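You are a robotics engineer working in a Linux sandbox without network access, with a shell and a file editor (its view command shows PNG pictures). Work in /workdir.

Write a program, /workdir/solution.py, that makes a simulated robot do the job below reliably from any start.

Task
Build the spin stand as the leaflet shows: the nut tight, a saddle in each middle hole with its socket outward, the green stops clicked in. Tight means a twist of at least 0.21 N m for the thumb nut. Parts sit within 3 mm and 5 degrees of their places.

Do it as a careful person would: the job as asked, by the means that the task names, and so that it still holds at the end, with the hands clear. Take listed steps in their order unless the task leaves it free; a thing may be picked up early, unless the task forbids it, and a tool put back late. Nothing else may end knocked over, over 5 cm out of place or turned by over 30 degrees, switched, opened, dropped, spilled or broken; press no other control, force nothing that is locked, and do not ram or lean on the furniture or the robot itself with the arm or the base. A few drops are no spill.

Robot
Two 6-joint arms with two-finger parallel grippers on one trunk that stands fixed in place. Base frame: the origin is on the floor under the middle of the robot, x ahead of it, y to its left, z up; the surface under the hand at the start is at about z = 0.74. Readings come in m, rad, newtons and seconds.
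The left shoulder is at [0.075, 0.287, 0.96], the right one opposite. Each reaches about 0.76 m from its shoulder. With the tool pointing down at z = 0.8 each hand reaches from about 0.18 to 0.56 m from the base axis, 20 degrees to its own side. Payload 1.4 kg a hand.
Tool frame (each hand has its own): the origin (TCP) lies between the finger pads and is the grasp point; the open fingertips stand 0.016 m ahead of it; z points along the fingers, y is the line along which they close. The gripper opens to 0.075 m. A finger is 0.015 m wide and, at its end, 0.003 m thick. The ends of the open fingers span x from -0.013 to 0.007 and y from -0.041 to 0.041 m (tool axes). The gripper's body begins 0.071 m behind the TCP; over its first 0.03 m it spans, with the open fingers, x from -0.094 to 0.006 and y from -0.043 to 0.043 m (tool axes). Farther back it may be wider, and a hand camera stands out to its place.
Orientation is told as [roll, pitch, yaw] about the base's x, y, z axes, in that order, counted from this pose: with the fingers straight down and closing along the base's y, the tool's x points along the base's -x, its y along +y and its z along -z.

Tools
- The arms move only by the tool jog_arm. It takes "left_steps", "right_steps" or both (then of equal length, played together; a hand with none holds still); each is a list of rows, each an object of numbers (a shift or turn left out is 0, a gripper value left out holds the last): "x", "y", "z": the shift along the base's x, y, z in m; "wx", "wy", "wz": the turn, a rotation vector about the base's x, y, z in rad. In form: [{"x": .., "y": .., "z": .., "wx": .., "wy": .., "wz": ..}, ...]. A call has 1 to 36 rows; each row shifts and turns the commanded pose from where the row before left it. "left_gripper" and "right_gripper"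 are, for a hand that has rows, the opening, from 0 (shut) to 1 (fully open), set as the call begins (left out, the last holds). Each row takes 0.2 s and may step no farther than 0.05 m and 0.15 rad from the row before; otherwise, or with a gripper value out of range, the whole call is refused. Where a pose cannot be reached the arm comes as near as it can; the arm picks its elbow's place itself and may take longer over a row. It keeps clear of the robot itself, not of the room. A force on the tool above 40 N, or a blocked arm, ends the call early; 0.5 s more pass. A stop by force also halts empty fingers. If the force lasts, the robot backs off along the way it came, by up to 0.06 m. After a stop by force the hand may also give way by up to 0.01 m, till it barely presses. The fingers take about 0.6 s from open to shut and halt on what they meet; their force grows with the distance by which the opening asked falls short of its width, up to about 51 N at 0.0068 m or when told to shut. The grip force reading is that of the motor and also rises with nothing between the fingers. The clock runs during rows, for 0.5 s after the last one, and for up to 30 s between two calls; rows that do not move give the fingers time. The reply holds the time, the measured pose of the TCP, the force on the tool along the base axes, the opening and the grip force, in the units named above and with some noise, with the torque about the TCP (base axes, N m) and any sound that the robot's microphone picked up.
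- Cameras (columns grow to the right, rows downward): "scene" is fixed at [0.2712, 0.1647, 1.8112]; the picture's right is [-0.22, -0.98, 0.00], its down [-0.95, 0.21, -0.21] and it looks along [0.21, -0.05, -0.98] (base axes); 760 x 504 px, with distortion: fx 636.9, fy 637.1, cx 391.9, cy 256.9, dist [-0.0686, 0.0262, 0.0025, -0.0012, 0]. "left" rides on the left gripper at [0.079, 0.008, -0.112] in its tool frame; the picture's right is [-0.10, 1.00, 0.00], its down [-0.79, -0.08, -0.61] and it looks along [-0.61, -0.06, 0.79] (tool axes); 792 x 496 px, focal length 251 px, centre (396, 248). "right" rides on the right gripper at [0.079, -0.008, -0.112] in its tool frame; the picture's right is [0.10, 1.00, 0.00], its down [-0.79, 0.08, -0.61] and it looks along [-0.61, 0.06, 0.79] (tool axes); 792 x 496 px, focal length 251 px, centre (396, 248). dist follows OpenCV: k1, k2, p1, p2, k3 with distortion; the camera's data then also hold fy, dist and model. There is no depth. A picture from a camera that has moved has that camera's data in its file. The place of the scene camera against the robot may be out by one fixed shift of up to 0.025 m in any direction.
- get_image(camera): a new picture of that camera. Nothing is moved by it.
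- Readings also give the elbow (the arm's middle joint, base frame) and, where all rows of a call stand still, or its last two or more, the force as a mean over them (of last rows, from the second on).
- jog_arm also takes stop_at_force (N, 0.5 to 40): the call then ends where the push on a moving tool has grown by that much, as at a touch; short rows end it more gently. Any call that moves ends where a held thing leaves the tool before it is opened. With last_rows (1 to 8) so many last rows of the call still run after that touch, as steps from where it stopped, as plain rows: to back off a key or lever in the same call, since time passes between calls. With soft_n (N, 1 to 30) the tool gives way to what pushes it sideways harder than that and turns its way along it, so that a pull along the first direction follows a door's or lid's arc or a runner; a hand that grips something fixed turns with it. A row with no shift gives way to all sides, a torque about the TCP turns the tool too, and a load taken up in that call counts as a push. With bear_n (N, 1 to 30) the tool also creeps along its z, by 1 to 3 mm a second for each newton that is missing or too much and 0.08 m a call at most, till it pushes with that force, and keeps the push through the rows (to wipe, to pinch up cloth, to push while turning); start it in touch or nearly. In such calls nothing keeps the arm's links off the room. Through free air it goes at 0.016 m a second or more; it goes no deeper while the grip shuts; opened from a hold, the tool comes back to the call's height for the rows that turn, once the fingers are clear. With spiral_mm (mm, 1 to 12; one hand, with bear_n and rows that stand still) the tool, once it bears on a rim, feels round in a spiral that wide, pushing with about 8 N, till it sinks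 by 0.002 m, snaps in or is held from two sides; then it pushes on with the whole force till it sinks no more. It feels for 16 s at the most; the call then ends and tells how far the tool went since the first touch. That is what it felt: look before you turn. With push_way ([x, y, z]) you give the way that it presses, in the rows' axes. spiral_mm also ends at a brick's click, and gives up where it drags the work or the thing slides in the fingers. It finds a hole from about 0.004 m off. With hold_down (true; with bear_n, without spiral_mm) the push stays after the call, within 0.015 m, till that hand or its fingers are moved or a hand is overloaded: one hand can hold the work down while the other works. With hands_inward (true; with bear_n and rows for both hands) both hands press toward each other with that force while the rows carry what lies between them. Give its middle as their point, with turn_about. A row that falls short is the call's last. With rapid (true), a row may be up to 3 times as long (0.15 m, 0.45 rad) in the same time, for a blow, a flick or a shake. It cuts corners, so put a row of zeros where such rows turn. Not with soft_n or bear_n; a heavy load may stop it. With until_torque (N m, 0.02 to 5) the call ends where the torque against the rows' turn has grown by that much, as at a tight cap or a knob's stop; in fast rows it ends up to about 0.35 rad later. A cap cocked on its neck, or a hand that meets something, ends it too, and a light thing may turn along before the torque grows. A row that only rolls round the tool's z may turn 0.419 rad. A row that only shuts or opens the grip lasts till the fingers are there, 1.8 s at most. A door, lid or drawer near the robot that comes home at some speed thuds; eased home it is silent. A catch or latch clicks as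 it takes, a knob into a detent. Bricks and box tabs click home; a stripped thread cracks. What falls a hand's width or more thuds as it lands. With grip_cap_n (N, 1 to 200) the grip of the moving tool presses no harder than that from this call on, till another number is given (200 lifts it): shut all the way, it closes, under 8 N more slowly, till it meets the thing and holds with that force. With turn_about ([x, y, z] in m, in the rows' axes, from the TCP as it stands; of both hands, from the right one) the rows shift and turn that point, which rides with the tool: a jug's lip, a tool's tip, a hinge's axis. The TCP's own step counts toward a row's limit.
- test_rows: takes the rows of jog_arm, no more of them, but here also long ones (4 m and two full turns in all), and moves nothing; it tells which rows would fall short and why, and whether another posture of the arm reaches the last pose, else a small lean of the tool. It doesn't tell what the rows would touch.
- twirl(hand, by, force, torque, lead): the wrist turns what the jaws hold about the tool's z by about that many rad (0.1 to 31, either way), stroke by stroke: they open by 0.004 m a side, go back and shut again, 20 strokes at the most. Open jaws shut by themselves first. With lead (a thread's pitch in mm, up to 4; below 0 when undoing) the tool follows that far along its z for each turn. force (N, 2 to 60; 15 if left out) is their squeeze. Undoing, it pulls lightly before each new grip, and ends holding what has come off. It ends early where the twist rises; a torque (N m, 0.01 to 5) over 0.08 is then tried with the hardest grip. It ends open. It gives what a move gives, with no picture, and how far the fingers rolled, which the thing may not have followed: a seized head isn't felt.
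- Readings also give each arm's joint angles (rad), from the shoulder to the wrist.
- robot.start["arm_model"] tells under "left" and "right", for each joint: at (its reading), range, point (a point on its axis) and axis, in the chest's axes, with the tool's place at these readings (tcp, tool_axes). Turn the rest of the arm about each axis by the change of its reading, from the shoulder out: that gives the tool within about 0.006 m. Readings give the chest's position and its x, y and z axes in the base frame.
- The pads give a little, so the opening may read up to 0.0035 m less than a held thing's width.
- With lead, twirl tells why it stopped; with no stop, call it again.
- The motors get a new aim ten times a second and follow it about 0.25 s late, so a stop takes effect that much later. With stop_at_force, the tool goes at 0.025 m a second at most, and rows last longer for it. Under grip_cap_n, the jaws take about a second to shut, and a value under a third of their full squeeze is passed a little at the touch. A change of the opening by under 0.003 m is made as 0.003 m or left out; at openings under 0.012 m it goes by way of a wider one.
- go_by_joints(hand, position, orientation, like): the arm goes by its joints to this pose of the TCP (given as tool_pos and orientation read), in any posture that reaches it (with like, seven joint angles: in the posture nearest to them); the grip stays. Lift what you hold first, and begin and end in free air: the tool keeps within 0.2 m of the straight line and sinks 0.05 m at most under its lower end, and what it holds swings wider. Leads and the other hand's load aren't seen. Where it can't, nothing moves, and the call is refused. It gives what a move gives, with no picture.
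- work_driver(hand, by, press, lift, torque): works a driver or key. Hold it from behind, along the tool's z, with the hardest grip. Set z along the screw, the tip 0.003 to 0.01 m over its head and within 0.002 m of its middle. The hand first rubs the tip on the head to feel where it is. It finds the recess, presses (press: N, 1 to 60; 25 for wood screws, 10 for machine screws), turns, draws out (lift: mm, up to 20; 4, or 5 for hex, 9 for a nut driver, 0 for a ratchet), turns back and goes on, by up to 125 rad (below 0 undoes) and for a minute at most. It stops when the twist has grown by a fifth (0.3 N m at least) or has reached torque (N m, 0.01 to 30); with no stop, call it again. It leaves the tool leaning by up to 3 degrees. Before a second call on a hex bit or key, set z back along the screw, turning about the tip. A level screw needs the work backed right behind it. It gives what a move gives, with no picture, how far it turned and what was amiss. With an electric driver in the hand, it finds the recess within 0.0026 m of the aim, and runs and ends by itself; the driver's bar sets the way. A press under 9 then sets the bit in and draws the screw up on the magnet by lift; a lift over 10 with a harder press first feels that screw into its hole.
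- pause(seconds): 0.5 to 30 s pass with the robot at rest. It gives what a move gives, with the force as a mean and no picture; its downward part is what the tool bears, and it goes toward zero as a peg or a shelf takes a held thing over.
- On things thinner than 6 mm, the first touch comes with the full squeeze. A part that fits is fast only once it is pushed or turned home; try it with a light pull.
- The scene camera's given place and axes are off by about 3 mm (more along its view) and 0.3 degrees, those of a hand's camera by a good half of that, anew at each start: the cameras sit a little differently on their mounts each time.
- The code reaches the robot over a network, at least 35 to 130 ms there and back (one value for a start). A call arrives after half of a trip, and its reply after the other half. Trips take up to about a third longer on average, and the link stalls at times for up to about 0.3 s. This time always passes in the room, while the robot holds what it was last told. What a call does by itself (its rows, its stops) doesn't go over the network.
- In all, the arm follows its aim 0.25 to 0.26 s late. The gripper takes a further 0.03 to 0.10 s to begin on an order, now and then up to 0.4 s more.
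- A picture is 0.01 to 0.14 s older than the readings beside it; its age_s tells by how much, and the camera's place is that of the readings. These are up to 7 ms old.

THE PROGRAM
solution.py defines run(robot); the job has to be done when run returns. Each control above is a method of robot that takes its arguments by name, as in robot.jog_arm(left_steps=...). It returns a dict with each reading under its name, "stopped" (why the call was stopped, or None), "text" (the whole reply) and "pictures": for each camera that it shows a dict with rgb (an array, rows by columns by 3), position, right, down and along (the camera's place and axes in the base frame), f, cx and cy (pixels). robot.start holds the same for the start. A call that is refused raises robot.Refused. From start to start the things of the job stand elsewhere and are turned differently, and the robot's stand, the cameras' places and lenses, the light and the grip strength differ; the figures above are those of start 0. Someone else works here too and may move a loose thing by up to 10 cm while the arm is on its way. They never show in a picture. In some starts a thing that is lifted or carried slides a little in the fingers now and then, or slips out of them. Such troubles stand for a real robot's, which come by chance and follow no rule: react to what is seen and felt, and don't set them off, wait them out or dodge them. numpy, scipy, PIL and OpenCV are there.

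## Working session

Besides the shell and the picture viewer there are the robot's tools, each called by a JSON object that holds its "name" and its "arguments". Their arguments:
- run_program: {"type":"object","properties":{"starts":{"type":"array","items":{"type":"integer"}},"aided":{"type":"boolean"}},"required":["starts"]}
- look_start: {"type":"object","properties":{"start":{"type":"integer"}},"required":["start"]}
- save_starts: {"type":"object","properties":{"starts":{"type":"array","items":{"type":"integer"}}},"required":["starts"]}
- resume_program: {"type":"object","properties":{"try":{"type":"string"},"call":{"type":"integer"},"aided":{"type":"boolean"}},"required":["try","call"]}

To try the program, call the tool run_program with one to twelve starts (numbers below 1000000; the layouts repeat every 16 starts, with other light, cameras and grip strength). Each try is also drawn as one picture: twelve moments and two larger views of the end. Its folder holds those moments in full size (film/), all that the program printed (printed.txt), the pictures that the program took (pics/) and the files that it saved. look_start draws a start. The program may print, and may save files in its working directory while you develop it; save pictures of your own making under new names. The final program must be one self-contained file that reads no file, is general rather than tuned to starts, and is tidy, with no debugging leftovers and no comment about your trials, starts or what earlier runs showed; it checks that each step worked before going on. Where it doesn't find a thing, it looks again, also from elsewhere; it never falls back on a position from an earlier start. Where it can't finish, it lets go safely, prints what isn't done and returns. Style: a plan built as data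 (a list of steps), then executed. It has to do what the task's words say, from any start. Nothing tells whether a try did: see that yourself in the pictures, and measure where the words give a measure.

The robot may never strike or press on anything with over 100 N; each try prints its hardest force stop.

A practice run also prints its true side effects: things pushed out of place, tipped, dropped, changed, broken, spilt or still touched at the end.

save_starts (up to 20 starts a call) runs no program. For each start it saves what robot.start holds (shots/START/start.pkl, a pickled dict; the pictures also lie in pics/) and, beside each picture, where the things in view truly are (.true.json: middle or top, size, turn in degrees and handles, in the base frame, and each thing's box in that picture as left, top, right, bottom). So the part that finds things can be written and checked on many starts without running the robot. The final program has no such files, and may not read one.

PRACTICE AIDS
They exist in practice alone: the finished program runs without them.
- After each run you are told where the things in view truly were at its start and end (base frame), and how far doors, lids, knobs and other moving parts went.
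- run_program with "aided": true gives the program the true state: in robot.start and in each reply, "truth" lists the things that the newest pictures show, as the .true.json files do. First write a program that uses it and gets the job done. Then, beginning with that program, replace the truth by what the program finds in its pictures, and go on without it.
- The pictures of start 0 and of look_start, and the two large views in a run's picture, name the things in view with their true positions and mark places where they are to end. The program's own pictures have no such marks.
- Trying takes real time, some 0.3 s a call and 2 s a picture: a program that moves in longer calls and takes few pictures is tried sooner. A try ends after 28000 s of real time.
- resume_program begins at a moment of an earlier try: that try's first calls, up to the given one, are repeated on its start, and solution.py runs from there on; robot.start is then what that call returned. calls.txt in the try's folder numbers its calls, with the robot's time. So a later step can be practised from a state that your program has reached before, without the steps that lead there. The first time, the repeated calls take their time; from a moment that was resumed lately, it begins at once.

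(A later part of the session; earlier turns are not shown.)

```bash
cd /workdir; wc -l src/*.py; cat src/f_parts.py
```

```text
   106 src/a_geometry.py
   103 src/b_kinematics.py
   144 src/c_views.py
   181 src/d_mapping.py
   125 src/e_shapes.py
   202 src/f_parts.py
    46 src/f_seats.py
   152 src/g_fitting.py
   144 src/g_search.py
   159 src/h_hand.py
   572 src/i_planning.py
   238 src/j_eyes.py
   381 src/k_builder.py
  2553 total
# ---------------------------------------------------------------- the gripper (tool frame, mm)

PAD = np.array([1.0, 0, 9.5]) * MM
FINGER_END = [(7.2, 0, 13.2), (7.2, 2.15, 13.2), (5.7, 0, 14.7), (5.7, 2, 14.7), (-3.3, 0, 14.7), (-3.3, 2, 14.7),
              (-7.7, 0, 12.4), (-7.7, 2, 12.4)]
FINGER_WAIST = [(7.2, 0.7, -13.1), (7.2, 6.9, -13.1), (-29.3, 0.7, -13.1), (-29.3, 3.7, -13.1)]
FINGER_ROOT = [(7.2, 24.35, -55), (7.2, 3, -55), (-42.5, 1.9, -29.4), (-42.5, 5, -29.4), (-64.5, 3, -55),
               (-64.5, 10, -55)]


def gripper_shape(opening):
    """The gripper as its own camera sees it; only the fingers' outer edges are fitted."""
    fingers = [Solid((np.array(piece + FINGER_WAIST) * MM + Y * opening / 2) * (1, side, 1), "black")
               for piece in (FINGER_END, FINGER_ROOT) for side in (-1, 1)]
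    wide = opening / 2 / MM + 26
    shape = Shape(fingers + [box(None, (-92, 9), (-wide, wide), (-72, -54)), box(None, (-94, 6), (-46, 46), (-102, -70)),
                             Solid(np.vstack([circle(32, z, 8, (-44, 0)) for z in (-150, -100)]))])
    x, y, z = shape.edges[:, :2].mean(1).T / MM
    keep = (z > -50) & (x > -45) & ~((x > 6) & (z < 8) & (np.abs(y) - opening / 2 / MM < 2.8))
    shape.edges, shape.ranges = shape.edges[keep], shape.ranges[keep]
    return shape


def gripper_bulk(opening):
    """The gripper with its camera and wrist, as the other hand's obstacle."""
    return Shape(gripper_shape(opening).solids + [box(None, (-20, 104), (-24, 24), (-138, -100)),
                                                  box(None, (-88, 0), (-44, 44), (-250, -140))])


def finger_balls():
    """Balls (x, y, z, radius) that cover a finger, with more to spare away from its end."""
    balls = [(x, y, z, 0) for x, z in ((7, 14.5), (5.5, 16), (1, 16), (-3.3, 16), (-8, 13.5)) for y in (0, 2.8)]
    for z, count in ((9, 4), (4, 5), (-2, 6), (-9, 6), (-17, 6), (-27, 6), (-38, 6), (-50, 6)):
        back = np.interp(z, (-55, 13), (-65, -8))
        radius = np.interp(z, (-55, -13, 13), (9, 4, 1.5))
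        for x in np.linspace(7.5 - radius / 2, back + radius / 2, count):
            balls.append((x, radius, z, radius))
            if z < -20 and x > -20:
                balls.append((x, np.interp(z, (-55, -13), (18, 4)), z, radius))
    return np.array(balls)


FINGER_BALLS = finger_balls()
BODY_BALLS = np.array([(x, y, -80, 23) for x in (-78, -54, -30, -5) for y in (-30, -10, 10, 30)]
                      + [(-44, 0, z, 40) for z in (-110, -140, -170)] + [(10, 0, -122, 12), (35, 0, -122, 12),
                                                                        (60, 0, -122, 12), (86, -6, -121, 21),
                                                                        (86, 6, -121, 21)])
SLIDE_BALLS = np.array([(x, 16, -64, 16) for x in (-82, -62, -42, -22, -2)])


def gripper_balls(opening, chosen=slice(None)):
    """Middles and radii of the balls that cover the gripper, at one or several openings."""
    moving = np.vstack([FINGER_BALLS, SLIDE_BALLS])
    balls = np.vstack([moving, moving * (1, -1, 1, 1), BODY_BALLS]) * MM
    ways = np.repeat([Y / 2, -Y / 2, 0 * Y], [len(moving), len(moving), len(BODY_BALLS)], 0)
    return balls[chosen, :3] + np.multiply.outer(opening, ways[chosen]), balls[chosen, 3]


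# ---------------------------------------------------------------- the parts

NO_SLACK = (0.3 * MM, 0.002, 0.002)
STAND_LEVEL = TABLE + 26 * MM


@dataclass(eq=False)
class Kind:
    """A kind of part.

    poses: how it may lie over a point of the table; yaws: the turns that look different;
    twin: a pose of nearly the same outline; slack: its freedom in height, roll and pitch as it lies;
    tips: the turns (degrees) by which it may have fallen over.
    """
    name: str
    colour: str
    shape: Shape
    count: int = 1
    poses: tuple = (np.eye(4),)
    yaws: tuple = (0.0,)
    twin: np.ndarray = None
    slack: tuple = NO_SLACK
    tips: tuple = ()

    @property
    def round(self):
        return len(self.yaws) == 1 and self.twin is None

    def tipped(self, tip):
        """The pose in which it touches the table, turned by so many degrees."""
        axes = turn(tip * DEG)
        return pose(-np.r_[axes[:2] @ self.shape.middle, (self.shape.corners @ axes[2]).min()], axes)

    def is_upset(self, frame):
        return bool(self.tips) and frame[2, 2] < 0.7

    def yaws_of(self, frame):
        return steps_of(15, 360) if len(self.yaws) == 1 and self.is_upset(frame) else self.yaws


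def washer(colour, radius, top, bore, bottom=0.0, sides=32):
    return Shape([lathe(colour, (radius, bottom), (radius, top), sides=sides)], [hole(colour, bore, top)])


def hub_shape():
    arc = [(27.8 * np.cos(angle), 27.8 * np.sin(angle)) for angle in np.linspace(24.8, 65.2, 5) * DEG]
    lug = np.array([(x, y, z) for x, y in arc + [(11.65, 11.65)] for z in (50, 56.2)]
                   + [(max(x, 13.25), max(y, 13.25), 57.8) for x, y in arc + [(0, 0)]]) * MM
    return Shape([lathe("red", (17.6, 0), (17.6, 44)), lathe("red", (27.8, 44), (27.8, 50)),
                  lathe("steel", (3.9, 50), (3.9, 76), (2.9, 77), sides=16)]
                 + [Solid(lug * (x, y, 1), "red") for x in (-1, 1) for y in (-1, 1)])


def arm_shape(colour, bridge):
    """An arm whose notch leaves a bridge between these heights."""
    return Shape([box(colour, (11.7 * end, 150 * end), (-11, 11), (0, 10)) for end in (-1, 1)]
                 + [box(colour, (-11.7, 11.7), (-11, 11), bridge)],
                 [hole(colour, 4.2, bridge[1])]
                 + [hole(colour, 3.7, 10, (x * end, 0)) for x in (70, 100, 130) for end in (-1, 1)])


POSTS = tuple(itertools.product((25, 95), (-125, -195)))


def jig_shape():
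    """The tray, the rack and the arms' rests, which are screwed down round the base."""
    solids = [box("wood", (5, 115), (-215, -105), (0, 8)), box("wood", (-57, 127), (-280, -244), (0, 12))]
    solids += [Solid(np.vstack([circle(radius, z, 8, post) for z in heights]))
               for post in POSTS for radius, heights in ((12, (8, 18)), (4, (18, 23)))]
    for side in (-1, 1):
        solids.append(box("wood", (162, 178), (59 * side, 277 * side), (0, 4)))
        solids += [box("wood", (150, 190), (y * side - 6, y * side + 6), (0, 12)) for y in (53, 283)]
    return Shape(solids)


def raised(height):
    return pose(Z * height * MM)


def steps_of(degrees, span):
    return tuple(np.arange(0, span, degrees) * DEG)


HALF_TURN = flat_pose((0, 0, 0), np.pi)
ON_TRAY = (raised(18), raised(0))
ON_RESTS = dict(poses=(raised(10), raised(0)), yaws=steps_of(3, 180), slack=(4 * MM, 0.002, 0.04))
SADDLE_LEG = 9.5
STOP_TOP = 29.3 * MM

BASE = Kind("base", "blue", Shape([
    lathe("blue", (73.5, 0), (74.66, 2.55), (74.66, 14.5), (73.06, 16.1), (30, 19), sides=64),
    lathe("blue", (30, 19), (20, 28)), lathe("blue", (20, 28), (20, 30)), lathe("steel", (6, 30), (6, 82.5), (4.4, 84.1), sides=20)]))
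JIG = Kind("jig", "wood", jig_shape())
LEAFLET = Kind("leaflet", "white", Shape([
    Solid(np.array([(x + thick, y, z) for x, z in ((0, 3), (160, 266)) for y in (-210, 210) for thick in (0, 2)]) * MM, "white"),
    Solid(np.array([(x, y, z) for x, z in ((3, 0), (3, 3), (210, 0), (163, 262)) for y in (-208, 208)]) * MM)]),
    yaws=tuple(np.arange(-30, 31, 4) * DEG), slack=(1 * MM, 0.002, 0.01))
RING = Kind("bearing ring", "steel", washer("steel", 17.6, 4.5, 6.4), 2, ON_TRAY)
CAGE = Kind("ball cage", "brass", Shape([lathe("brass", (18.1, 2), (18.1, 4)), lathe(None, (13, 0), (13, 2), sides=8)],
                                        [hole("brass", 6.4, 4)]), 1, ON_TRAY)
DISC = Kind("clamp disc", "white", washer("white", 20, 3.8, 4.2), 1, ON_TRAY)
HUB = Kind("red hub", "red", hub_shape(), twin=flat_pose((0, 0, 0), 45 * DEG), tips=(77 * Y,))
SILVER_ARM = Kind("silver arm", "steel", arm_shape("steel", (0, 5)), **ON_RESTS)
BLACK_ARM = Kind("black arm", "black", arm_shape("black", (5, 10)), **ON_RESTS)
ARMS = (SILVER_ARM, BLACK_ARM)
NUT = Kind("thumb nut", "black", washer("black", 15.5, 12.5, 4.1))
SADDLE = Kind("saddle", "yellow", Shape(
    [box("yellow", (-21.85, 21.85), (-15.9, 15.9), (SADDLE_LEG, 18.7))]
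    + [box("yellow", (-21.85, 21.85), (11.7 * side, 15.9 * side), (0, SADDLE_LEG)) for side in (-1, 1)],
    [hole("yellow", 3.9, 18.7, (13, 0))]), 4, yaws=steps_of(10, 180), twin=HALF_TURN,
    tips=(90 * X, -90 * X, 90 * Y, -90 * Y, 180 * X))
PEG = Kind("green stop", "green", Shape([lathe("green", (7.9, 8.2), (7.9, 29.3), sides=20),
                                         lathe("steel", (2.2, 0), (3.55, 1.4), (3.55, 8.2), sides=16)]), 4,
           (pose((-18.75 * MM, 0, 7.9 * MM), turn(Y * np.pi / 2)),), steps_of(15, 180),
           pose((0, 0, 37.5 * MM), turn(X * np.pi)))
PARTS = (HUB, SILVER_ARM, BLACK_ARM, SADDLE, PEG, DISC, RING, CAGE, NUT)


@dataclass(eq=False)
class Thing:
    """A thing at its pose. A mounted one is fast once it is screwed tight or clicked in."""
    kind: Kind
    frame: np.ndarray
    mounted: bool = False
    fast: bool = False
    detours: float = 0.0

    @property
    def place(self):
        return self.frame[:3, 3]

    @property
    def middle(self):
        return carry(self.frame, self.kind.shape.middle)

    @property
    def aloft(self):
        return self.place[2] > STAND_LEVEL

    @property
    def upset(self):
        return self.kind.is_upset(self.frame)
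```

```bash
cd /workdir; cat src/k_builder.py
```

```text
# ---------------------------------------------------------------- building

HOVER = 5 * MM
TIGHT = 0.45
DRAG_FORCE = 3
UNCLICKED = 5.7 * MM


class Builder(Observer):
    """The skills that the plan's steps name."""

    def reach(self, move):
        """Comes down round a thing with open fingers."""
        hand, thing = move.hand, move.thing
        grip = inverse(thing.frame) @ move.tool
        top = carry(thing.frame, thing.kind.shape.corners)[:, 2].max()
        up = way_up(move.tool)
        hover = np.clip(top + 18 * MM - move.tool[2, 3] + move.opening / 2 * abs(move.tool[2, 1]), 8 * MM, 28 * MM) * up

        def goal(view):
            tool = (self.refit_carrier if thing.mounted else self.refit_lying)(hand, view, thing) @ grip
            change = step_between(move.tool, tool)
            if not thing.mounted and (length(change[:3]) > 6 * MM or length(change[3:]) > 0.2):
                raise Surprise(f"the {thing.kind.name} lies otherwise")
            return shifted(tool, hover)

        heights = [height for height in (0.08, 0.06) if not thing.mounted and hand.room(shifted(move.tool, height * up)) > 0.06]
        self.go(hand, shifted(move.tool, max(heights, default=0.04) * up), move.opening)
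        over = self.align(hand, goal, PAD, 1 if thing.mounted else 2)
        hand.glide_to(shifted(over, -hover))

    def take(self, move):
        hand, thing = move.hand, move.thing
        self.reach(move)
        if 1.2 * MM < hand.held_up < 4 * MM and hand.force[2] < 4:
            hand.glide_to(shifted(hand.aimed, -hand.held_up * Z))
        if hand.held_up > (2.5 if hand.force[2] > 16 else 6.5) * MM:
            raise Trouble(f"a finger came down on something at the {thing.kind.name}")
        hand.set_opening(0)
        if abs(hand.opening + 1 * MM - move.width) > 4.5 * MM:
            hand.set_opening(move.opening)
            self.world.things.remove(thing)
            raise Trouble(f"the fingers missed the {thing.kind.name}")
        hand.load, hand.width = thing, move.width
        hand.held = hand.taken = self.find_grip(hand, move.held)
        hand.rise(25 * MM)

    def let_go(self, hand, play=7 * MM):
        hand.set_opening(hand.width + play)
        hand.load = None
        hand.rise(30 * MM)

    def slip_on(self, hand, over, seat, carrier, local, gap):
        """Lowers a held thing from over its seat, feeling for the hole if need be. Tells whether it may be let go."""
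        def engaged():
            view = self.look(hand)
            off = (self.refit_held(hand, view) - self.refit_carrier(hand, view, carrier) @ local)[:3, 3]
            return length(off[:2]) < 6 * MM and off[2] < max(min(gap + 4 * MM, seat.travel - 2.5 * MM), seat.travel - 7 * MM)

        depth = seat.travel - gap + 1 * MM
        for part in [part for part in np.array([4.5, 9, 22, 36]) * MM if part < depth - 2.5 * MM] + [depth]:
            hand.glide_to(shifted(over, -(HOVER + part) * Z), SLOW / 2 if part < 11 * MM else SLOW)
            if hand.held_up > 7 * MM or hand.force[2] > 9:
                break
        if engaged():
            return True
        hand.feel_down()
        return engaged()

    def click(self, hand, over, depth):
        """Pushes a stop from over its socket ever harder, but not so hard that the stand tips. Tells whether it clicked."""
        half, home = (shifted(over, -(HOVER + part) * Z) for part in (depth / 2, depth))
        hand.heard = ""
        hand.glide_to(half, SLOW / 2)
        for force in range(4, 25, 4):
            if "snap" not in hand.heard and hand.force[2] < 18:
                hand.press(half, force)
        for force in (4, 0):
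            hand.press(home if "snap" in hand.heard else half, force)
        return "snap" in hand.heard

    def plug_in(self, hand, over, seat, saddle):
        """Pushes a held stop into its socket. Tells whether it clicked, or else sticks there so that the saddle lifts with it."""
        hand.load.fast = self.click(hand, over, seat.travel)
        if hand.load.fast:
            return True
        pushed = hand.tool
        hand.glide_to(shifted(pushed, 7 * MM * Z))
        view = self.look(hand)
        sticks = 3 * MM < self.offset_of([view], saddle, self.in_front(hand, view, saddle))[2] < 12 * MM
        for force in (4, 0) if sticks else ():
            hand.press(pushed, force)
        return sticks

    def set_down(self, hand, seat, carrier, local, gap, farther):
        """Brings a held thing into its seat, and keeps hold of it. It aims farther off along the line of sight."""
        above, planned = (seat.travel + HOVER) * Z, hand.held

        def goal(view):
            held = inverse(view.tool) @ self.refit_held(hand, view)
            slide = step_between(planned, hand.held)
            if length(slide[:3]) > 4 * MM or length(slide[3:]) > 0.1:
                raise Surprise(f"the {hand.load.kind.name} has slid in the fingers")
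            frame = self.refit_carrier(hand, view, carrier) @ local
            return shifted(frame, above + farther * unit((frame[:3, 3] - view.place) * (1, 1, 0))) @ inverse(held)

        self.go(hand, shifted(carrier.frame @ local, above + 12 * MM * Z) @ inverse(hand.held), hand.opening)
        over = self.align(hand, goal, hand.held[:3, 3], 3)
        if not (self.plug_in(hand, over, seat, carrier) if seat.clicks else self.slip_on(hand, over, seat, carrier, local, gap)):
            hand.glide_to(shifted(over, 8 * MM * Z))
            hand.setbacks.append(over)
            raise Surprise(f"the {hand.load.kind.name} has missed its place")

    def put_down(self, hand, spots, costs):
        """Lays the held thing on the best of some free spots, or else where it lay; on its edge, if it has swung far in the fingers."""
        self.refit_held(hand, self.look(hand))
        spots, costs = np.r_[spots, [hand.load.frame]], np.r_[costs, 30]
        try:
            frames, (index, gap) = spots, self.world.choose_frame(hand, spots, ON_TABLE, costs)
        except Trouble:
            frames = spots @ inverse(hand.taken) @ hand.held
            frames = shifted(frames, max(TABLE - carry(frames[0], hand.load.kind.shape.corners)[:, 2].min(), 0) * Z)
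            index, gap = self.world.choose_frame(hand, frames, ON_TABLE, costs)
        self.go(hand, shifted(frames[index], 30 * MM * Z) @ inverse(hand.held), hand.opening)
        over = self.align(hand, lambda view: shifted(frames[index], 10 * MM * Z) @ inverse(hand.held), PAD, 1)
        hand.glide_to(shifted(over, (gap - 11 * MM) * Z))
        hand.load.frame, hand.load.detours = spots[index], hand.load.detours + 3
        self.let_go(hand)

    def lay_aside(self, move):
        upset = move.thing.upset
        self.take(move)
        self.put_down(move.hand, *move.spots)
        if upset:
            self.survey()

    def drag(self, thing):
        """Draws a bar over the table with shut fingertips, for as long as it follows as planned."""
        hand, tools, frames = plan_drag(self.world, thing)
        self.reach(Move(hand, thing, tools[0], 0.0))
        lag = (hand.aimed - tools[0])[:3, 3]
        for last in range(7, len(tools) + 7, 7):
            last = min(last, len(tools) - 1)
            hand.press(shifted(tools[max(last - 7, 0):last + 1], lag), DRAG_FORCE)
            view = self.look(hand)
            reached = length((tools - view.tool)[:last + 1, :2, 3]).argmin()
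            lag[:2] += 0.5 * (tools[last] - view.tool)[:2, 3]
            thing.frame = frames[reached]
            self.refit_lying(hand, view, thing, 6 * MM)
            if length(carry(thing.frame, SPINE) - carry(frames[reached], SPINE)).max() > 15 * MM:
                break
        hand.press(hand.tool, 0)
        hand.rise(60 * MM)
        self.refit_lying(hand, self.look(hand), thing, 4 * MM)

    def shove(self, thing):
        """Pushes a small thing some way over the table with shut fingertips, and looks for it anew."""
        if thing.aloft:
            raise Trouble(f"there is no way to take the {thing.kind.name}")
        hand, tools = plan_shove(self.world, thing)
        self.reach(Move(hand, thing, tools[0], 0.0))
        hand.follow(hand.joints_for(shifted(tools, (hand.aimed - tools[0])[:3, 3])), SLOW)
        hand.rise(30 * MM)
        self.survey()

    @contextlib.contextmanager
    def replanning(self):
        """A surprise while the hands are empty only calls for a new plan."""
        try:
            yield
        except Surprise:
            if any(hand.load for hand in self.hands):
                raise

    def make_room(self):
        """Lays aside the small parts that would be hard to take from under the rotor."""
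        for seat in () if self.world.rotor else (SADDLE_SEAT, PEG_SEAT):
            for move in itertools.islice(iter(lambda: self.world.early_move(seat), None), 8):
                with self.replanning():
                    self.lay_aside(move)

    def free_hands(self):
        """Lets go of whatever the hands hold, and parks them."""
        for hand in sorted(self.hands, key=lambda hand: hand.busy):
            if not hand.parked:
                hand.setbacks.append(hand.tool)
            if hand.lost_load:
                self.world.things.remove(hand.load)
                hand.load = None
            if hand.load:
                self.put_down(hand, *self.world.spots(hand.load, hand.load.kind.poses[-1]))
            elif self.world.things and not hand.parked:
                hand.set_opening(hand.opening + 7 * MM)
                hand.rise(30 * MM)
            hand.busy = False
            self.park(hand)

    def turn_rotor(self, angle):
        """Turns the rotor by an angle, or by as much of it as one grip allows."""
        for angle in (angle, angle / 2, angle / 4):
            move = next(self.world.rotor_grips(self.hands, angle), None)
            if move:
                break
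        else:
            raise Trouble("no grip to turn the rotor by")
        hand = move.hand
        self.reach(move)
        hand.set_opening(0 if move.thing.kind is HUB else move.width + 2 * MM)
        hand.follow(hand.joints_for(self.world.spin(np.linspace(0, angle, 30)) @ hand.aimed), 0.4)
        self.world.turn_rotor(angle)
        hand.set_opening(move.opening)
        hand.rise(25 * MM)
        self.refit_carrier(hand, self.look(hand), move.thing)

    def fetch(self, seat):
        """Gets a part for a seat into a hand, and gives that hand."""
        for _ in range(12):
            move = self.world.next_move(seat)
            with self.replanning():
                if move.hand is None:
                    (self.drag if move.thing.kind in ARMS else self.shove)(move.thing)
                elif move.turn:
                    self.turn_rotor(move.turn)
                elif move.spots:
                    self.lay_aside(move)
                else:
                    self.take(move)
                    return move.hand
        raise Trouble(f"no good grip on the {seat.kind.name}")

    def mount(self, seat):
        hand = self.fetch(seat)
        thing, free = hand.load, self.world.free_seats(seat)
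        for farther in np.array([0, 0, -1.3, 1.3]) * MM:
            index, gap = self.world.choose_frame(hand, self.world.seat_frames(seat), seat)
            carrier, local = free[index]
            with contextlib.suppress(Surprise):
                self.set_down(hand, seat, carrier, local, gap, farther)
                break
        else:
            raise Trouble(f"the {thing.kind.name} doesn't go into its place")
        thing.frame, thing.mounted = carrier.frame @ local, True
        try:
            self.let_go(hand, 18 * MM if seat.clicks else 7 * MM)
            self.check_seated(hand, thing, seat.slack, thing if thing.kind in (HUB, *ARMS) else carrier)
        except Trouble:
            thing.mounted = False
            raise
        for hand in self.hands:
            hand.setbacks = []

    def check_seated(self, hand, thing, slack, guide):
        view = self.look(hand)
        self.refit_carrier(hand, view, guide)
        if not sits(self.offset_of([view], thing, self.in_front(hand, view, thing)), slack):
            raise Trouble(f"the {thing.kind.name} doesn't sit right")

    def press_home(self, stop):
        """Pushes with shut fingertips on a stop that stands in its socket without having clicked."""
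        world = self.world
        saddle = min(world.all(SADDLE, True), key=lambda saddle: length(saddle.place - stop.place))

        def approach(turn=0.0):
            return fingertip_tools(world, stop, carry(world.spin(turn) @ stop.frame, [(STOP_TOP + UNCLICKED + HOVER) * Z]))

        for _ in range(4):
            if not approach():
                self.turn_rotor(next(filter(approach, TURNS), np.pi))
        hand, (tool,) = approach()
        self.reach(Move(hand, saddle, tool, 0.0))
        self.click(hand, hand.aimed, UNCLICKED)
        hand.rise(25 * MM)
        self.check_seated(hand, stop, SNUG, saddle)
        stop.fast = True

    def fill(self, seat):
        """Mounts parts till no seat of this kind is free, and sees that those which click have done so."""
        while True:
            for thing in self.world.all(seat.kind, True):
                if seat.clicks and not thing.fast:
                    self.press_home(thing)
            if not self.world.free_seats(seat):
                return
            self.mount(seat)

    def tighten(self):
        """Screws the nut down stroke by stroke, while the other hand keeps the rotor from turning."""
        hub, nut = self.world.all(HUB)[0], self.world.all(NUT)[0]
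        if nut.fast:
            return
        (holder, hand, arc), planned = self.world.plan_screwing(), hub.place
        self.reach(holder)
        holder.hand.set_opening(holder.width + 3 * MM)
        holder.hand.busy = True
        middle = arc[len(arc) // 2]
        self.go(hand, shifted(middle, 0.04 * Z), SCREWING_OPENING)
        over = self.align(hand, lambda view: shifted(middle, self.refit_carrier(hand, view, hub)[:3, 3] - planned + 0.02 * Z), PAD, 2)
        hand.glide_to(shifted(over, -0.02 * Z))
        arc, lift, seated = shifted(arc, (hand.aimed - middle)[:3, 3]), 0.0, False
        for _ in range(1000 // len(arc)):
            joints = hand.joints_for(shifted(arc, lift * Z))
            back = joints[length(joints - hand.aim).argmin()::-1]
            hand.play(np.vstack([hand.aim, paced(hand.side, [hand.aim, *back], 1.0)]), SCREWING_OPENING)
            lift += 0.4 * (arc[0] - hand.tool)[2, 3]
            hand.set_opening(0)
            if not seated:
                seated = hand.play(paced(hand.side, joints, 0.6), until_torque=0.3)
            elif self.pull_tight(hand, joints):
                break
            else:
                seated = False
        else:
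            raise Trouble("the nut doesn't come tight")
        hand.set_opening(SCREWING_OPENING)
        hand.rise(30 * MM)
        nut.frame = hub.frame @ raised(64)
        self.check_seated(hand, nut, SNUG, hub)
        nut.fast = True
        self.park(hand)
        holder.hand.busy = False
        holder.hand.set_opening(holder.opening)
        holder.hand.rise(25 * MM)
        self.refit_carrier(holder.hand, self.look(holder.hand), holder.thing)

    def pull_tight(self, hand, joints):
        """Turns on in small steps till the twist, read at rest, is enough."""
        for aim in joints[1:]:
            hand.play([aim] * 2)
            if hand.twist > TIGHT:
                return True
        return False

    def inspect(self):
        self.survey()
        if self.world.next_seat() or not all(stop.fast for stop in self.world.all(PEG)):
            raise Trouble("a part is not in its place")


# ---------------------------------------------------------------- the job

# A step that is done already does nothing, so after any trouble the plan is begun anew.
PLAN = [
    ("freeing the hands", Builder.free_hands),
    ("looking over the table", Builder.survey),
    ("making room for the rotor", Builder.make_room),
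    ("the lower bearing ring", Builder.fill, LOWER_RING_SEAT),
    ("the ball cage", Builder.fill, CAGE_SEAT),
    ("the upper bearing ring", Builder.fill, UPPER_RING_SEAT),
    ("the red hub", Builder.fill, HUB_SEAT),
    ("the silver arm", Builder.fill, SILVER_SEAT),
    ("the black arm", Builder.fill, BLACK_SEAT),
    ("the clamp disc", Builder.fill, DISC_SEAT),
    ("the thumb nut", Builder.fill, NUT_SEAT),
    ("tightening the thumb nut", Builder.tighten),
    ("the saddles", Builder.fill, SADDLE_SEAT),
    ("the green stops", Builder.fill, PEG_SEAT),
    ("the last look", Builder.inspect),
]
TRIES = 8


def run(robot):
    carry_out(Builder(robot), PLAN)


def carry_out(builder, plan):
    """Goes through the plan till it is done, or has failed TRIES times with no further part mounted."""
    failures, reached = collections.Counter(), 0
    while max(failures.values(), default=0) < TRIES:
        try:
            for index, (name, skill, *arguments) in enumerate(plan):
                reached = max(reached, index)
                skill(builder, *arguments)
            print("The spin stand is built.")
            return
        except Exception as trouble:
            print(f"Trouble with {name}: {trouble}")
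            failures[len(builder.world.rotor)] += 1
        builder.free_hands()
    print("Not done:", ", ".join(step[0] for step in plan[reached:]))
```

```bash
cd /workdir; cat src/i_planning.py | sed -n 1,330p
```

```text
# ---------------------------------------------------------------- ways to take a thing

@dataclass
class Pinches:
    """Where the pads may hold a kind: rows of point (3), closing axis (3), width and cost.

    give is how much higher they still hold it. Pinches that cost ROUGH or more, and those that are
    slanted, rolled or skewed (degrees), serve only to put the thing down elsewhere.
    """
    rows: list
    give: float
    rolls: tuple = (0,)
    skews: tuple = (0, -12, 12, -24, 24, -35, 35)


ROUGH = 5


def all_round(height, width, cost=0):
    return [(0, 0, height, np.cos(angle), np.sin(angle), 0, width, cost) for angle in steps_of(10, 180)]


ARM_PINCHES = Pinches([(x * end, 0, z, 0, 1, 0, 22, cost) for end in (-1, 1) for x, z, cost in (
    (20, 8.5, 0), (37, 7.5, 1), (50, 7.5, 2.5), (70, 7.5, ROUGH + 1), (90, 7.5, ROUGH + 3))],
    4.5, (0, -6, 6, -11, 11, -15, 15, -20, 20, -26, 26), (0,))
PINCHES = {
    RING: Pinches(all_round(4.5, 36), 3.5), CAGE: Pinches(all_round(5, 36), 2.5), DISC: Pinches(all_round(4.2, 40), 3.5),
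    HUB: Pinches(all_round(49, 55.6), 3), NUT: Pinches(all_round(9, 31), 4),
    SILVER_ARM: ARM_PINCHES, BLACK_ARM: ARM_PINCHES,
    SADDLE: Pinches([(0, 0, 11, 0, 1, 0, 31.8, 0), (0, 0, 16, 1, 0, 0, 43.7, 1.5)], 5, (0, -8, 8)),
    PEG: Pinches(all_round(22, 15.8) + all_round(13, 15.8, ROUGH + 2) + all_round(27, 15.8, ROUGH + 2)
                 + [(0, 0, 14.6, 0, 0, 1, 29.3, ROUGH)], 3.5),
}
TURNING_PINCHES = Pinches([(x * end, 0, 7.5, 0, 1, 0, 22, cost) for end in (-1, 1) for x, cost in (
    (138, 0), (100, 0.2), (55, 0.4))], 3)


class Grips:
    """Tool poses that take a thing as it lies, and how it would then lie in the tool's frame."""

    def __init__(self, thing, pinches, rough):
        rows = np.array([row for row in pinches.rows if rough or row[7] < ROUGH], float)
        rows = rows[np.abs(rows[:, 3:6] @ thing.frame[2, :3]) < (0.62 if rough else 0.22)]
        rolls, skews = (pinches.rolls, pinches.skews) if rough else ((0,), (0,))
        row, sign, lean, roll, skew = (values.ravel() for values in np.meshgrid(
            np.arange(len(rows)), (-1, 1), np.arange(-40, 53, 4) * DEG, np.array(rolls) * DEG, np.array(skews) * DEG))
        points, axes = carry(thing.frame, rows[row, :3] * MM), sign[:, None] * rows[row, 3:6] @ thing.frame[:3, :3].T
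        yaw, slant = np.arctan2(-axes[:, 0], axes[:, 1]), np.arcsin(axes[:, 2])
        self.width, self.give = rows[row, 6] * MM, pinches.give * MM
        points[:, 2] -= self.width / 2 * np.abs(np.sin(roll))
        self.tools, in_line = (pose(points - turned @ PAD, turned) for turned in (
            tool_axes(yaw + skew, lean, slant + roll), tool_axes(yaw, lean, slant + roll)))
        self.held = inverse(in_line) @ thing.frame
        self.cost = (rows[row, 7] + ((lean - 8 * DEG) / (40 * DEG)) ** 2 + (slant / (20 * DEG)) ** 2
                     + (roll / (18 * DEG)) ** 2 + (skew / (15 * DEG)) ** 2)


# ---------------------------------------------------------------- planning among the things

TRUNK = Shape([box(None, (-100, 125), (-400, 400), (400, 970))])
COLUMN = np.array([5, 11, 19, 28, 38, 50, 64, 80, 100, 125]) * MM
SPARE = 0.7 * MM
DIRECT = 6.0
BOWS = np.random.default_rng(0).normal(0, 0.3, (16, 6)) * (np.arange(16) > 0)[:, None]
SCREWING_HEIGHT = 120.5 * MM
SCREWING_OPENING = 48 * MM
TURNS = tuple(np.array([0, -30, 30, -60, 60, -90, 90, -120, 120, -150, 150, 180]) * DEG)


@dataclass
class Move:
    """A way to take a thing and to set it down, after turning the rotor by turn.

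    spots are poses on the table with their costs, if the thing is only to be laid elsewhere.
    """
    hand: Hand
    thing: Thing
    tool: np.ndarray = None
    opening: float = None
    width: float = None
    held: np.ndarray = None
    turn: float = 0.0
    cost: float = 0.0
    spots: tuple = None


def posture_cost(hand, tools, firmness=1):
    """The cost of tool poses that leave the joints little room, or are like ones at which a step has failed."""
    room = hand.room(tools)
    cost = np.where(room > 0.02 + 0.02 * firmness, firmness * (np.maximum(0.3 - room, 0) / 0.2) ** 2, np.inf)
    for tool in hand.setbacks:
        cost = cost + 2.5 * ((length((tools - tool)[..., :2, 3]) < 0.04) & ((tools * tool)[..., :3, :3].sum((-1, -2)) > 2.9))
    return cost


def seat_cost(hand, tools, frames, seat):
    """The cost of setting a thing down: best with the camera well above it, and the fingers steep."""
    sight = unit((tools @ hand.errors.eye)[..., :3, 3] - frames[..., :3, 3])
    posture = np.maximum(*(posture_cost(hand, shifted(tools, height * Z), 3) for height in (0, seat.travel + 8 * MM)))
    return (posture + (np.arccos(np.clip(sight[..., 2], -1, 1)) / (55 * DEG)) ** 4
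            + (np.arccos(np.clip(-tools[..., 2, 2], -1, 1)) / (60 * DEG)) ** 4)


def distances(points, obstacles):
    """How far points are from the obstacles and the table, which the fingertips may graze."""
    result = points[..., 2] - TABLE + 1.5 * MM
    for shape, frame in obstacles:
        result = np.minimum(result, shape.distance(frame, points))
    return result


def gripper_clearance(tools, opening, obstacles):
    middles, radii = gripper_balls(opening)
    return (distances(carry(tools, middles), obstacles) - radii).min(-1)


def outer_balls(count=36):
    """The indices of some of the gripper's balls that lie far apart, the fingertips first."""
    middles = gripper_balls(0.04)[0]
    chosen = list(np.flatnonzero((middles[:, 2] > 13 * MM) & (np.abs(middles[:, 1]) > 0.021) & (np.abs(middles[:, 0] - MM) > 4 * MM)))
    while len(chosen) < count:
        chosen.append(length(middles[:, None] - middles[chosen]).min(-1).argmax())
    return chosen


OUTER_BALLS = outer_balls()


def may_clear(tools, openings, obstacles, most):
    """A quick first check of many tool poses: whether rising by most might set them free."""
    middles, radii = gripper_balls(openings, OUTER_BALLS)
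    return (distances(carry(tools, middles), obstacles) - radii).min(-1, initial=1) + most > SPARE


def leaves_freely(tool, way, opening, obstacles):
    """Whether the gripper gets ever more room as it rises that way."""
    column = shifted(tool, np.outer(COLUMN, way))
    return (gripper_clearance(column, opening, obstacles) > np.minimum(0.1 * COLUMN, 8 * MM)).all()


def lifts_freely(tool, opening, obstacles):
    """Whether a tool that leaves freely along its fingers also does so straight up, as it does with a load."""
    return abs(tool[2, 1]) < 0.02 or leaves_freely(tool, Z, opening, obstacles)


def rise_to_clear(tool, opening, obstacles, most):
    """How far a tool pose has to rise to be free, and to leave freely along its fingers; None if it can't."""
    middles, radii = gripper_balls(opening)
    points = carry(tool, middles)
    room = distances(points, obstacles) - radii
    if room.min() + most < SPARE:
        return None
    rises, near = np.arange(0, max(most, 0) + 1e-6, 0.5 * MM), room < most + SPARE
    free = (distances(points[near] + np.outer(rises, Z)[:, None], obstacles) - radii[near] >= SPARE).all(-1)
    if not free.any():
        return None
    rise = rises[free.argmax()]
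    return rise if leaves_freely(shifted(tool, rise * Z), way_up(tool), opening, obstacles) else None


def arm_shapes(hand, joints, opening):
    """The gripper and the links of an arm, as the other one's obstacles."""
    places = link_frames(hand.side, joints + hand.errors.values[5:])[0]
    cube = np.array(list(itertools.product((-0.035, 0.035), repeat=3)))
    links = [Solid((places[first:first + 2, None] + cube).reshape(-1, 3)) for first in (1, 2, 3)]
    return [(gripper_bulk(opening), hand.errors.tool(joints)), (Shape(links), np.eye(4))]


def arm_clearance(hand, joints, opening, obstacles):
    """The clearance of the gripper, its load and the forearm for rows of joint angles."""
    middles, radii = gripper_balls(opening)
    if hand.load:
        edges = hand.load.kind.shape.edges
        load = carry(hand.held, edges[::len(edges) // 100 + 1, 0])
        middles, radii = np.vstack([middles, load]), np.r_[radii, np.zeros(len(load))]
    places = link_frames(hand.side, joints + hand.errors.values[5:])[0]
    forearm = np.linspace(places[:, 2], places[:, 3], 6, axis=1)
    points = np.concatenate([carry(hand.errors.tool(joints), middles), forearm], 1)
    return np.minimum((distances(points, obstacles) - np.r_[radii, np.full(6, 0.04)]).min(-1), joint_room(hand.side, joints) + 0.02)


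def reaches_above(hand, tool, height):
    return hand.room(shifted(tool, height * Z)) > 0.02


class World:
    """The things on the table, and plans for moving among them."""

    def __init__(self, hands):
        self.hands, self.things, self.table = hands, [], None

    def all(self, kind, mounted=None):
        return [thing for thing in self.things if thing.kind is kind and mounted in (None, thing.mounted)]

    @property
    def axis(self):
        return self.all(BASE)[0].place

    @property
    def rotor(self):
        return [thing for thing in self.things if thing.mounted]

    def spin(self, angle):
        """The motion of the rotor as it turns by an angle."""
        return flat_pose(self.axis, angle) @ pose(-self.axis)

    def turn_rotor(self, angle):
        for thing in self.rotor:
            thing.frame = self.spin(angle) @ thing.frame

    def shift_stand(self, shift):
        for thing in self.rotor + self.all(BASE):
            thing.frame = shifted(thing.frame, shift * (1, 1, 0))

    def free_seats(self, seat):
        """The carriers, with the poses on them, that no part has taken yet."""
        carriers = [thing for thing in self.things if thing.kind in seat.carriers and (thing.mounted or thing.kind is BASE)]
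        return [(carrier, local) for carrier in carriers for local in seat.poses
                if all(length(thing.place - carry(carrier.frame, local[:3, 3])) > 8.5 * MM for thing in self.all(seat.kind, True))]

    def seat_frames(self, seat):
        return np.array([carrier.frame @ local for carrier, local in self.free_seats(seat)])

    def next_seat(self):
        return next((seat for seat in SEATS if self.free_seats(seat)), None)

    def offsets(self, frames, seen):
        """The steps from poses on the rotor to a seen one, less what the arms' play on the hub accounts for."""
        spokes = frames[..., :3, 3] - self.axis
        play = np.cross(spokes, seen[:3, 3] - self.axis)[..., 2] / np.maximum(length(spokes[..., :2]), 0.09) ** 2
        return step_between(self.spin(np.clip(play, -0.06, 0.06)) @ frames, seen)

    def settle(self, thing, seat):
        """Counts a thing as mounted if it sits in one of the free seats."""
        frames = self.seat_frames(seat)
        steps = self.offsets(frames, thing.frame)
        best = (length(steps[:, :3]) + 0.02 * length(steps[:, 3:])).argmin()
        if sits(steps[best], seat.slack):
            thing.frame, thing.mounted = frames[best], True

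    def foreseen(self, seat):
        """The world as it will be when the saddles' or the stops' turn has come."""
        world = copy.copy(self)
        world.things = [thing for thing in self.things if thing.kind in (BASE, JIG, LEAFLET, PEG, seat.kind)]
        for earlier in (HUB_SEAT, SILVER_SEAT, BLACK_SEAT, NUT_SEAT) + (SADDLE_SEAT,) * 4 * (seat is PEG_SEAT):
            world.things.append(Thing(earlier.kind, world.seat_frames(earlier)[0], mounted=True))
        return world

    def shapes(self, *without, turn=0.0):
        """Shape and frame of all that stands on the table."""
        spin = self.spin(turn) if turn else np.eye(4)
        return [(thing.kind.shape, spin @ thing.frame if thing.mounted else thing.frame) for thing in self.things
                if thing not in without and all(thing is not hand.load for hand in self.hands)]

    def obstacles(self, hand, *without, turn=0.0):
        others = [shape for other in self.hands if other is not hand and other.busy
                  for shape in arm_shapes(other, other.joints, other.opening)]
        return self.shapes(*without, turn=turn) + others + [(TRUNK, np.eye(4))]

    def route(self, hand, tool, opening):
        """Joint angles that lead to a pose: those up, and those across as low as is safe and down.

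        The way across stays over the height of the loose parts, since they may have been moved. If need be, it is bowed.
        """
        tallest = 80 if self.all(HUB, False) and hand.load not in self.all(HUB) else 20
        layer = Shape([box(None, (190, 900), (-780, 780), (0, tallest))]), pose(TABLE * Z)
        obstacles, start, best = self.obstacles(hand), hand.aimed, (0, None)
        for bow, extra in itertools.product(BOWS, (0, 0.02, 0.045, 0.07, 0.1, 0.13, 0.17, 0.22)):
            if best[0] > (5 * MM if bow.any() else 12 * MM):
                break
            level = min(start[2, 3], tool[2, 3]) + extra
            up, down = (hand.joints_for(shifted(end, np.outer(np.linspace(0, max(level - end[2, 3], 0), 5), hand.way_up(end))))
                        for end in (start, tool))
            part = np.linspace(0, 1, int((np.abs(down[-1] - up[-1]) + 2 * np.abs(bow)).max() / 0.04) + 2)[:, None]
            across = up[-1] + part * (down[-1] - up[-1]) + np.sin(np.pi * part) * bow
            room = min(arm_clearance(hand, across, width, obstacles).min() for width in {opening, hand.opening})
            room = min(room, max(arm_clearance(hand, across, opening, [layer]).min() + 7 * MM, 8 * MM))
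            if room > best[0]:
                best = room, (up[1:], [*across[1:], *down[-2::-1]])
        if best[1] is None:
            raise Trouble(f"no free way for the {hand.side} hand")
        return best[1]

    def take(self, hand, thing, grips, index, turn):
        """The grip of that index, opened and raised as far as it has to be; None if it isn't free."""
        obstacles = self.obstacles(hand, turn=turn)
        for play in (14 * MM, 8 * MM, 22 * MM):
            opening = min(grips.width[index] + play, FULL_OPENING)
            dip = (opening - grips.width[index]) / 2 * abs(grips.tools[index][2, 1])
            rises = [rise_to_clear(grips.tools[index], width, obstacles, grips.give + dip) for width in (opening, opening - 5 * MM)]
            if None not in rises:
                rise = max(max(rises) - dip, 0)
                tool = shifted(grips.tools[index], rise * Z)
                held = shifted(grips.held[index], -rise * tool[2, :3])
                free = lifts_freely(tool, grips.width[index], self.obstacles(hand, thing, turn=turn))
                move = Move(hand, thing, tool, opening, grips.width[index], held, turn)
                return move if free and reaches_above(hand, tool, 0.03) else None
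        return None

    def risk(self, move):
        """The cost of passing close by the rotor on the way down to a thing on the table."""
        if move.thing.aloft:
            return 0.0
        middles, radii = gripper_balls(move.opening)
        points = carry(shifted(move.tool, np.outer(COLUMN[::2], way_up(move.tool))), middles)
        room = min(((part.kind.shape.distance(self.spin(move.turn) @ part.frame, points) - radii).min()
                    for part in self.rotor), default=1)
        return 3 * max(1 - room / (12 * MM), 0)

    def in_sight(self, hand, tools, thing, turn):
        """Whether the camera sees a loose thing past the rotor, from just over these tool poses."""
        part = np.linspace(0.3, 1, 12)[:, None]
        lines = thing.middle + part * ((tools @ hand.errors.eye)[:, None, :3, 3] + 15 * MM * Z - thing.middle)
        rotor = [(other.kind.shape, self.spin(turn) @ other.frame) for other in self.rotor]
        return (distances(lines, rotor) > 5 * MM + 15 * MM * (1 - part[:, 0])).all(-1)

    def gap(self, hand, thing, held, width, frame, drop, turn=0.0):
        """How far above a frame a held thing has to be let go; None if that is more than drop."""
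        tool, obstacles = shifted(frame, min(drop, 0) * Z) @ inverse(held), self.obstacles(hand, thing, turn=turn)
        gaps = [rise_to_clear(tool, opening, obstacles, max(drop, 0)) for opening in (width - 1 * MM, width + 7 * MM)]
        return None if None in gaps or not lifts_freely(shifted(tool, max(gaps) * Z), width, obstacles) else max(gaps)

    def plan(self, thing, frames, seat, costs=0.0):
        """The best move that takes a thing to one of the frames, which are on the rotor or ON_TABLE."""
        rough, drop = seat is ON_TABLE, seat.drop_of(thing) - 1.5 * MM
        grips, best = Grips(thing, PINCHES[thing.kind], rough), Move(None, thing, cost=np.inf)
        for hand in self.hands if rough or not thing.upset else ():
            prices = grips.cost + posture_cost(hand, grips.tools)
            usable = np.argsort(prices)[:np.isfinite(prices).sum()]
            still = self.obstacles(hand, thing, *self.rotor)
```

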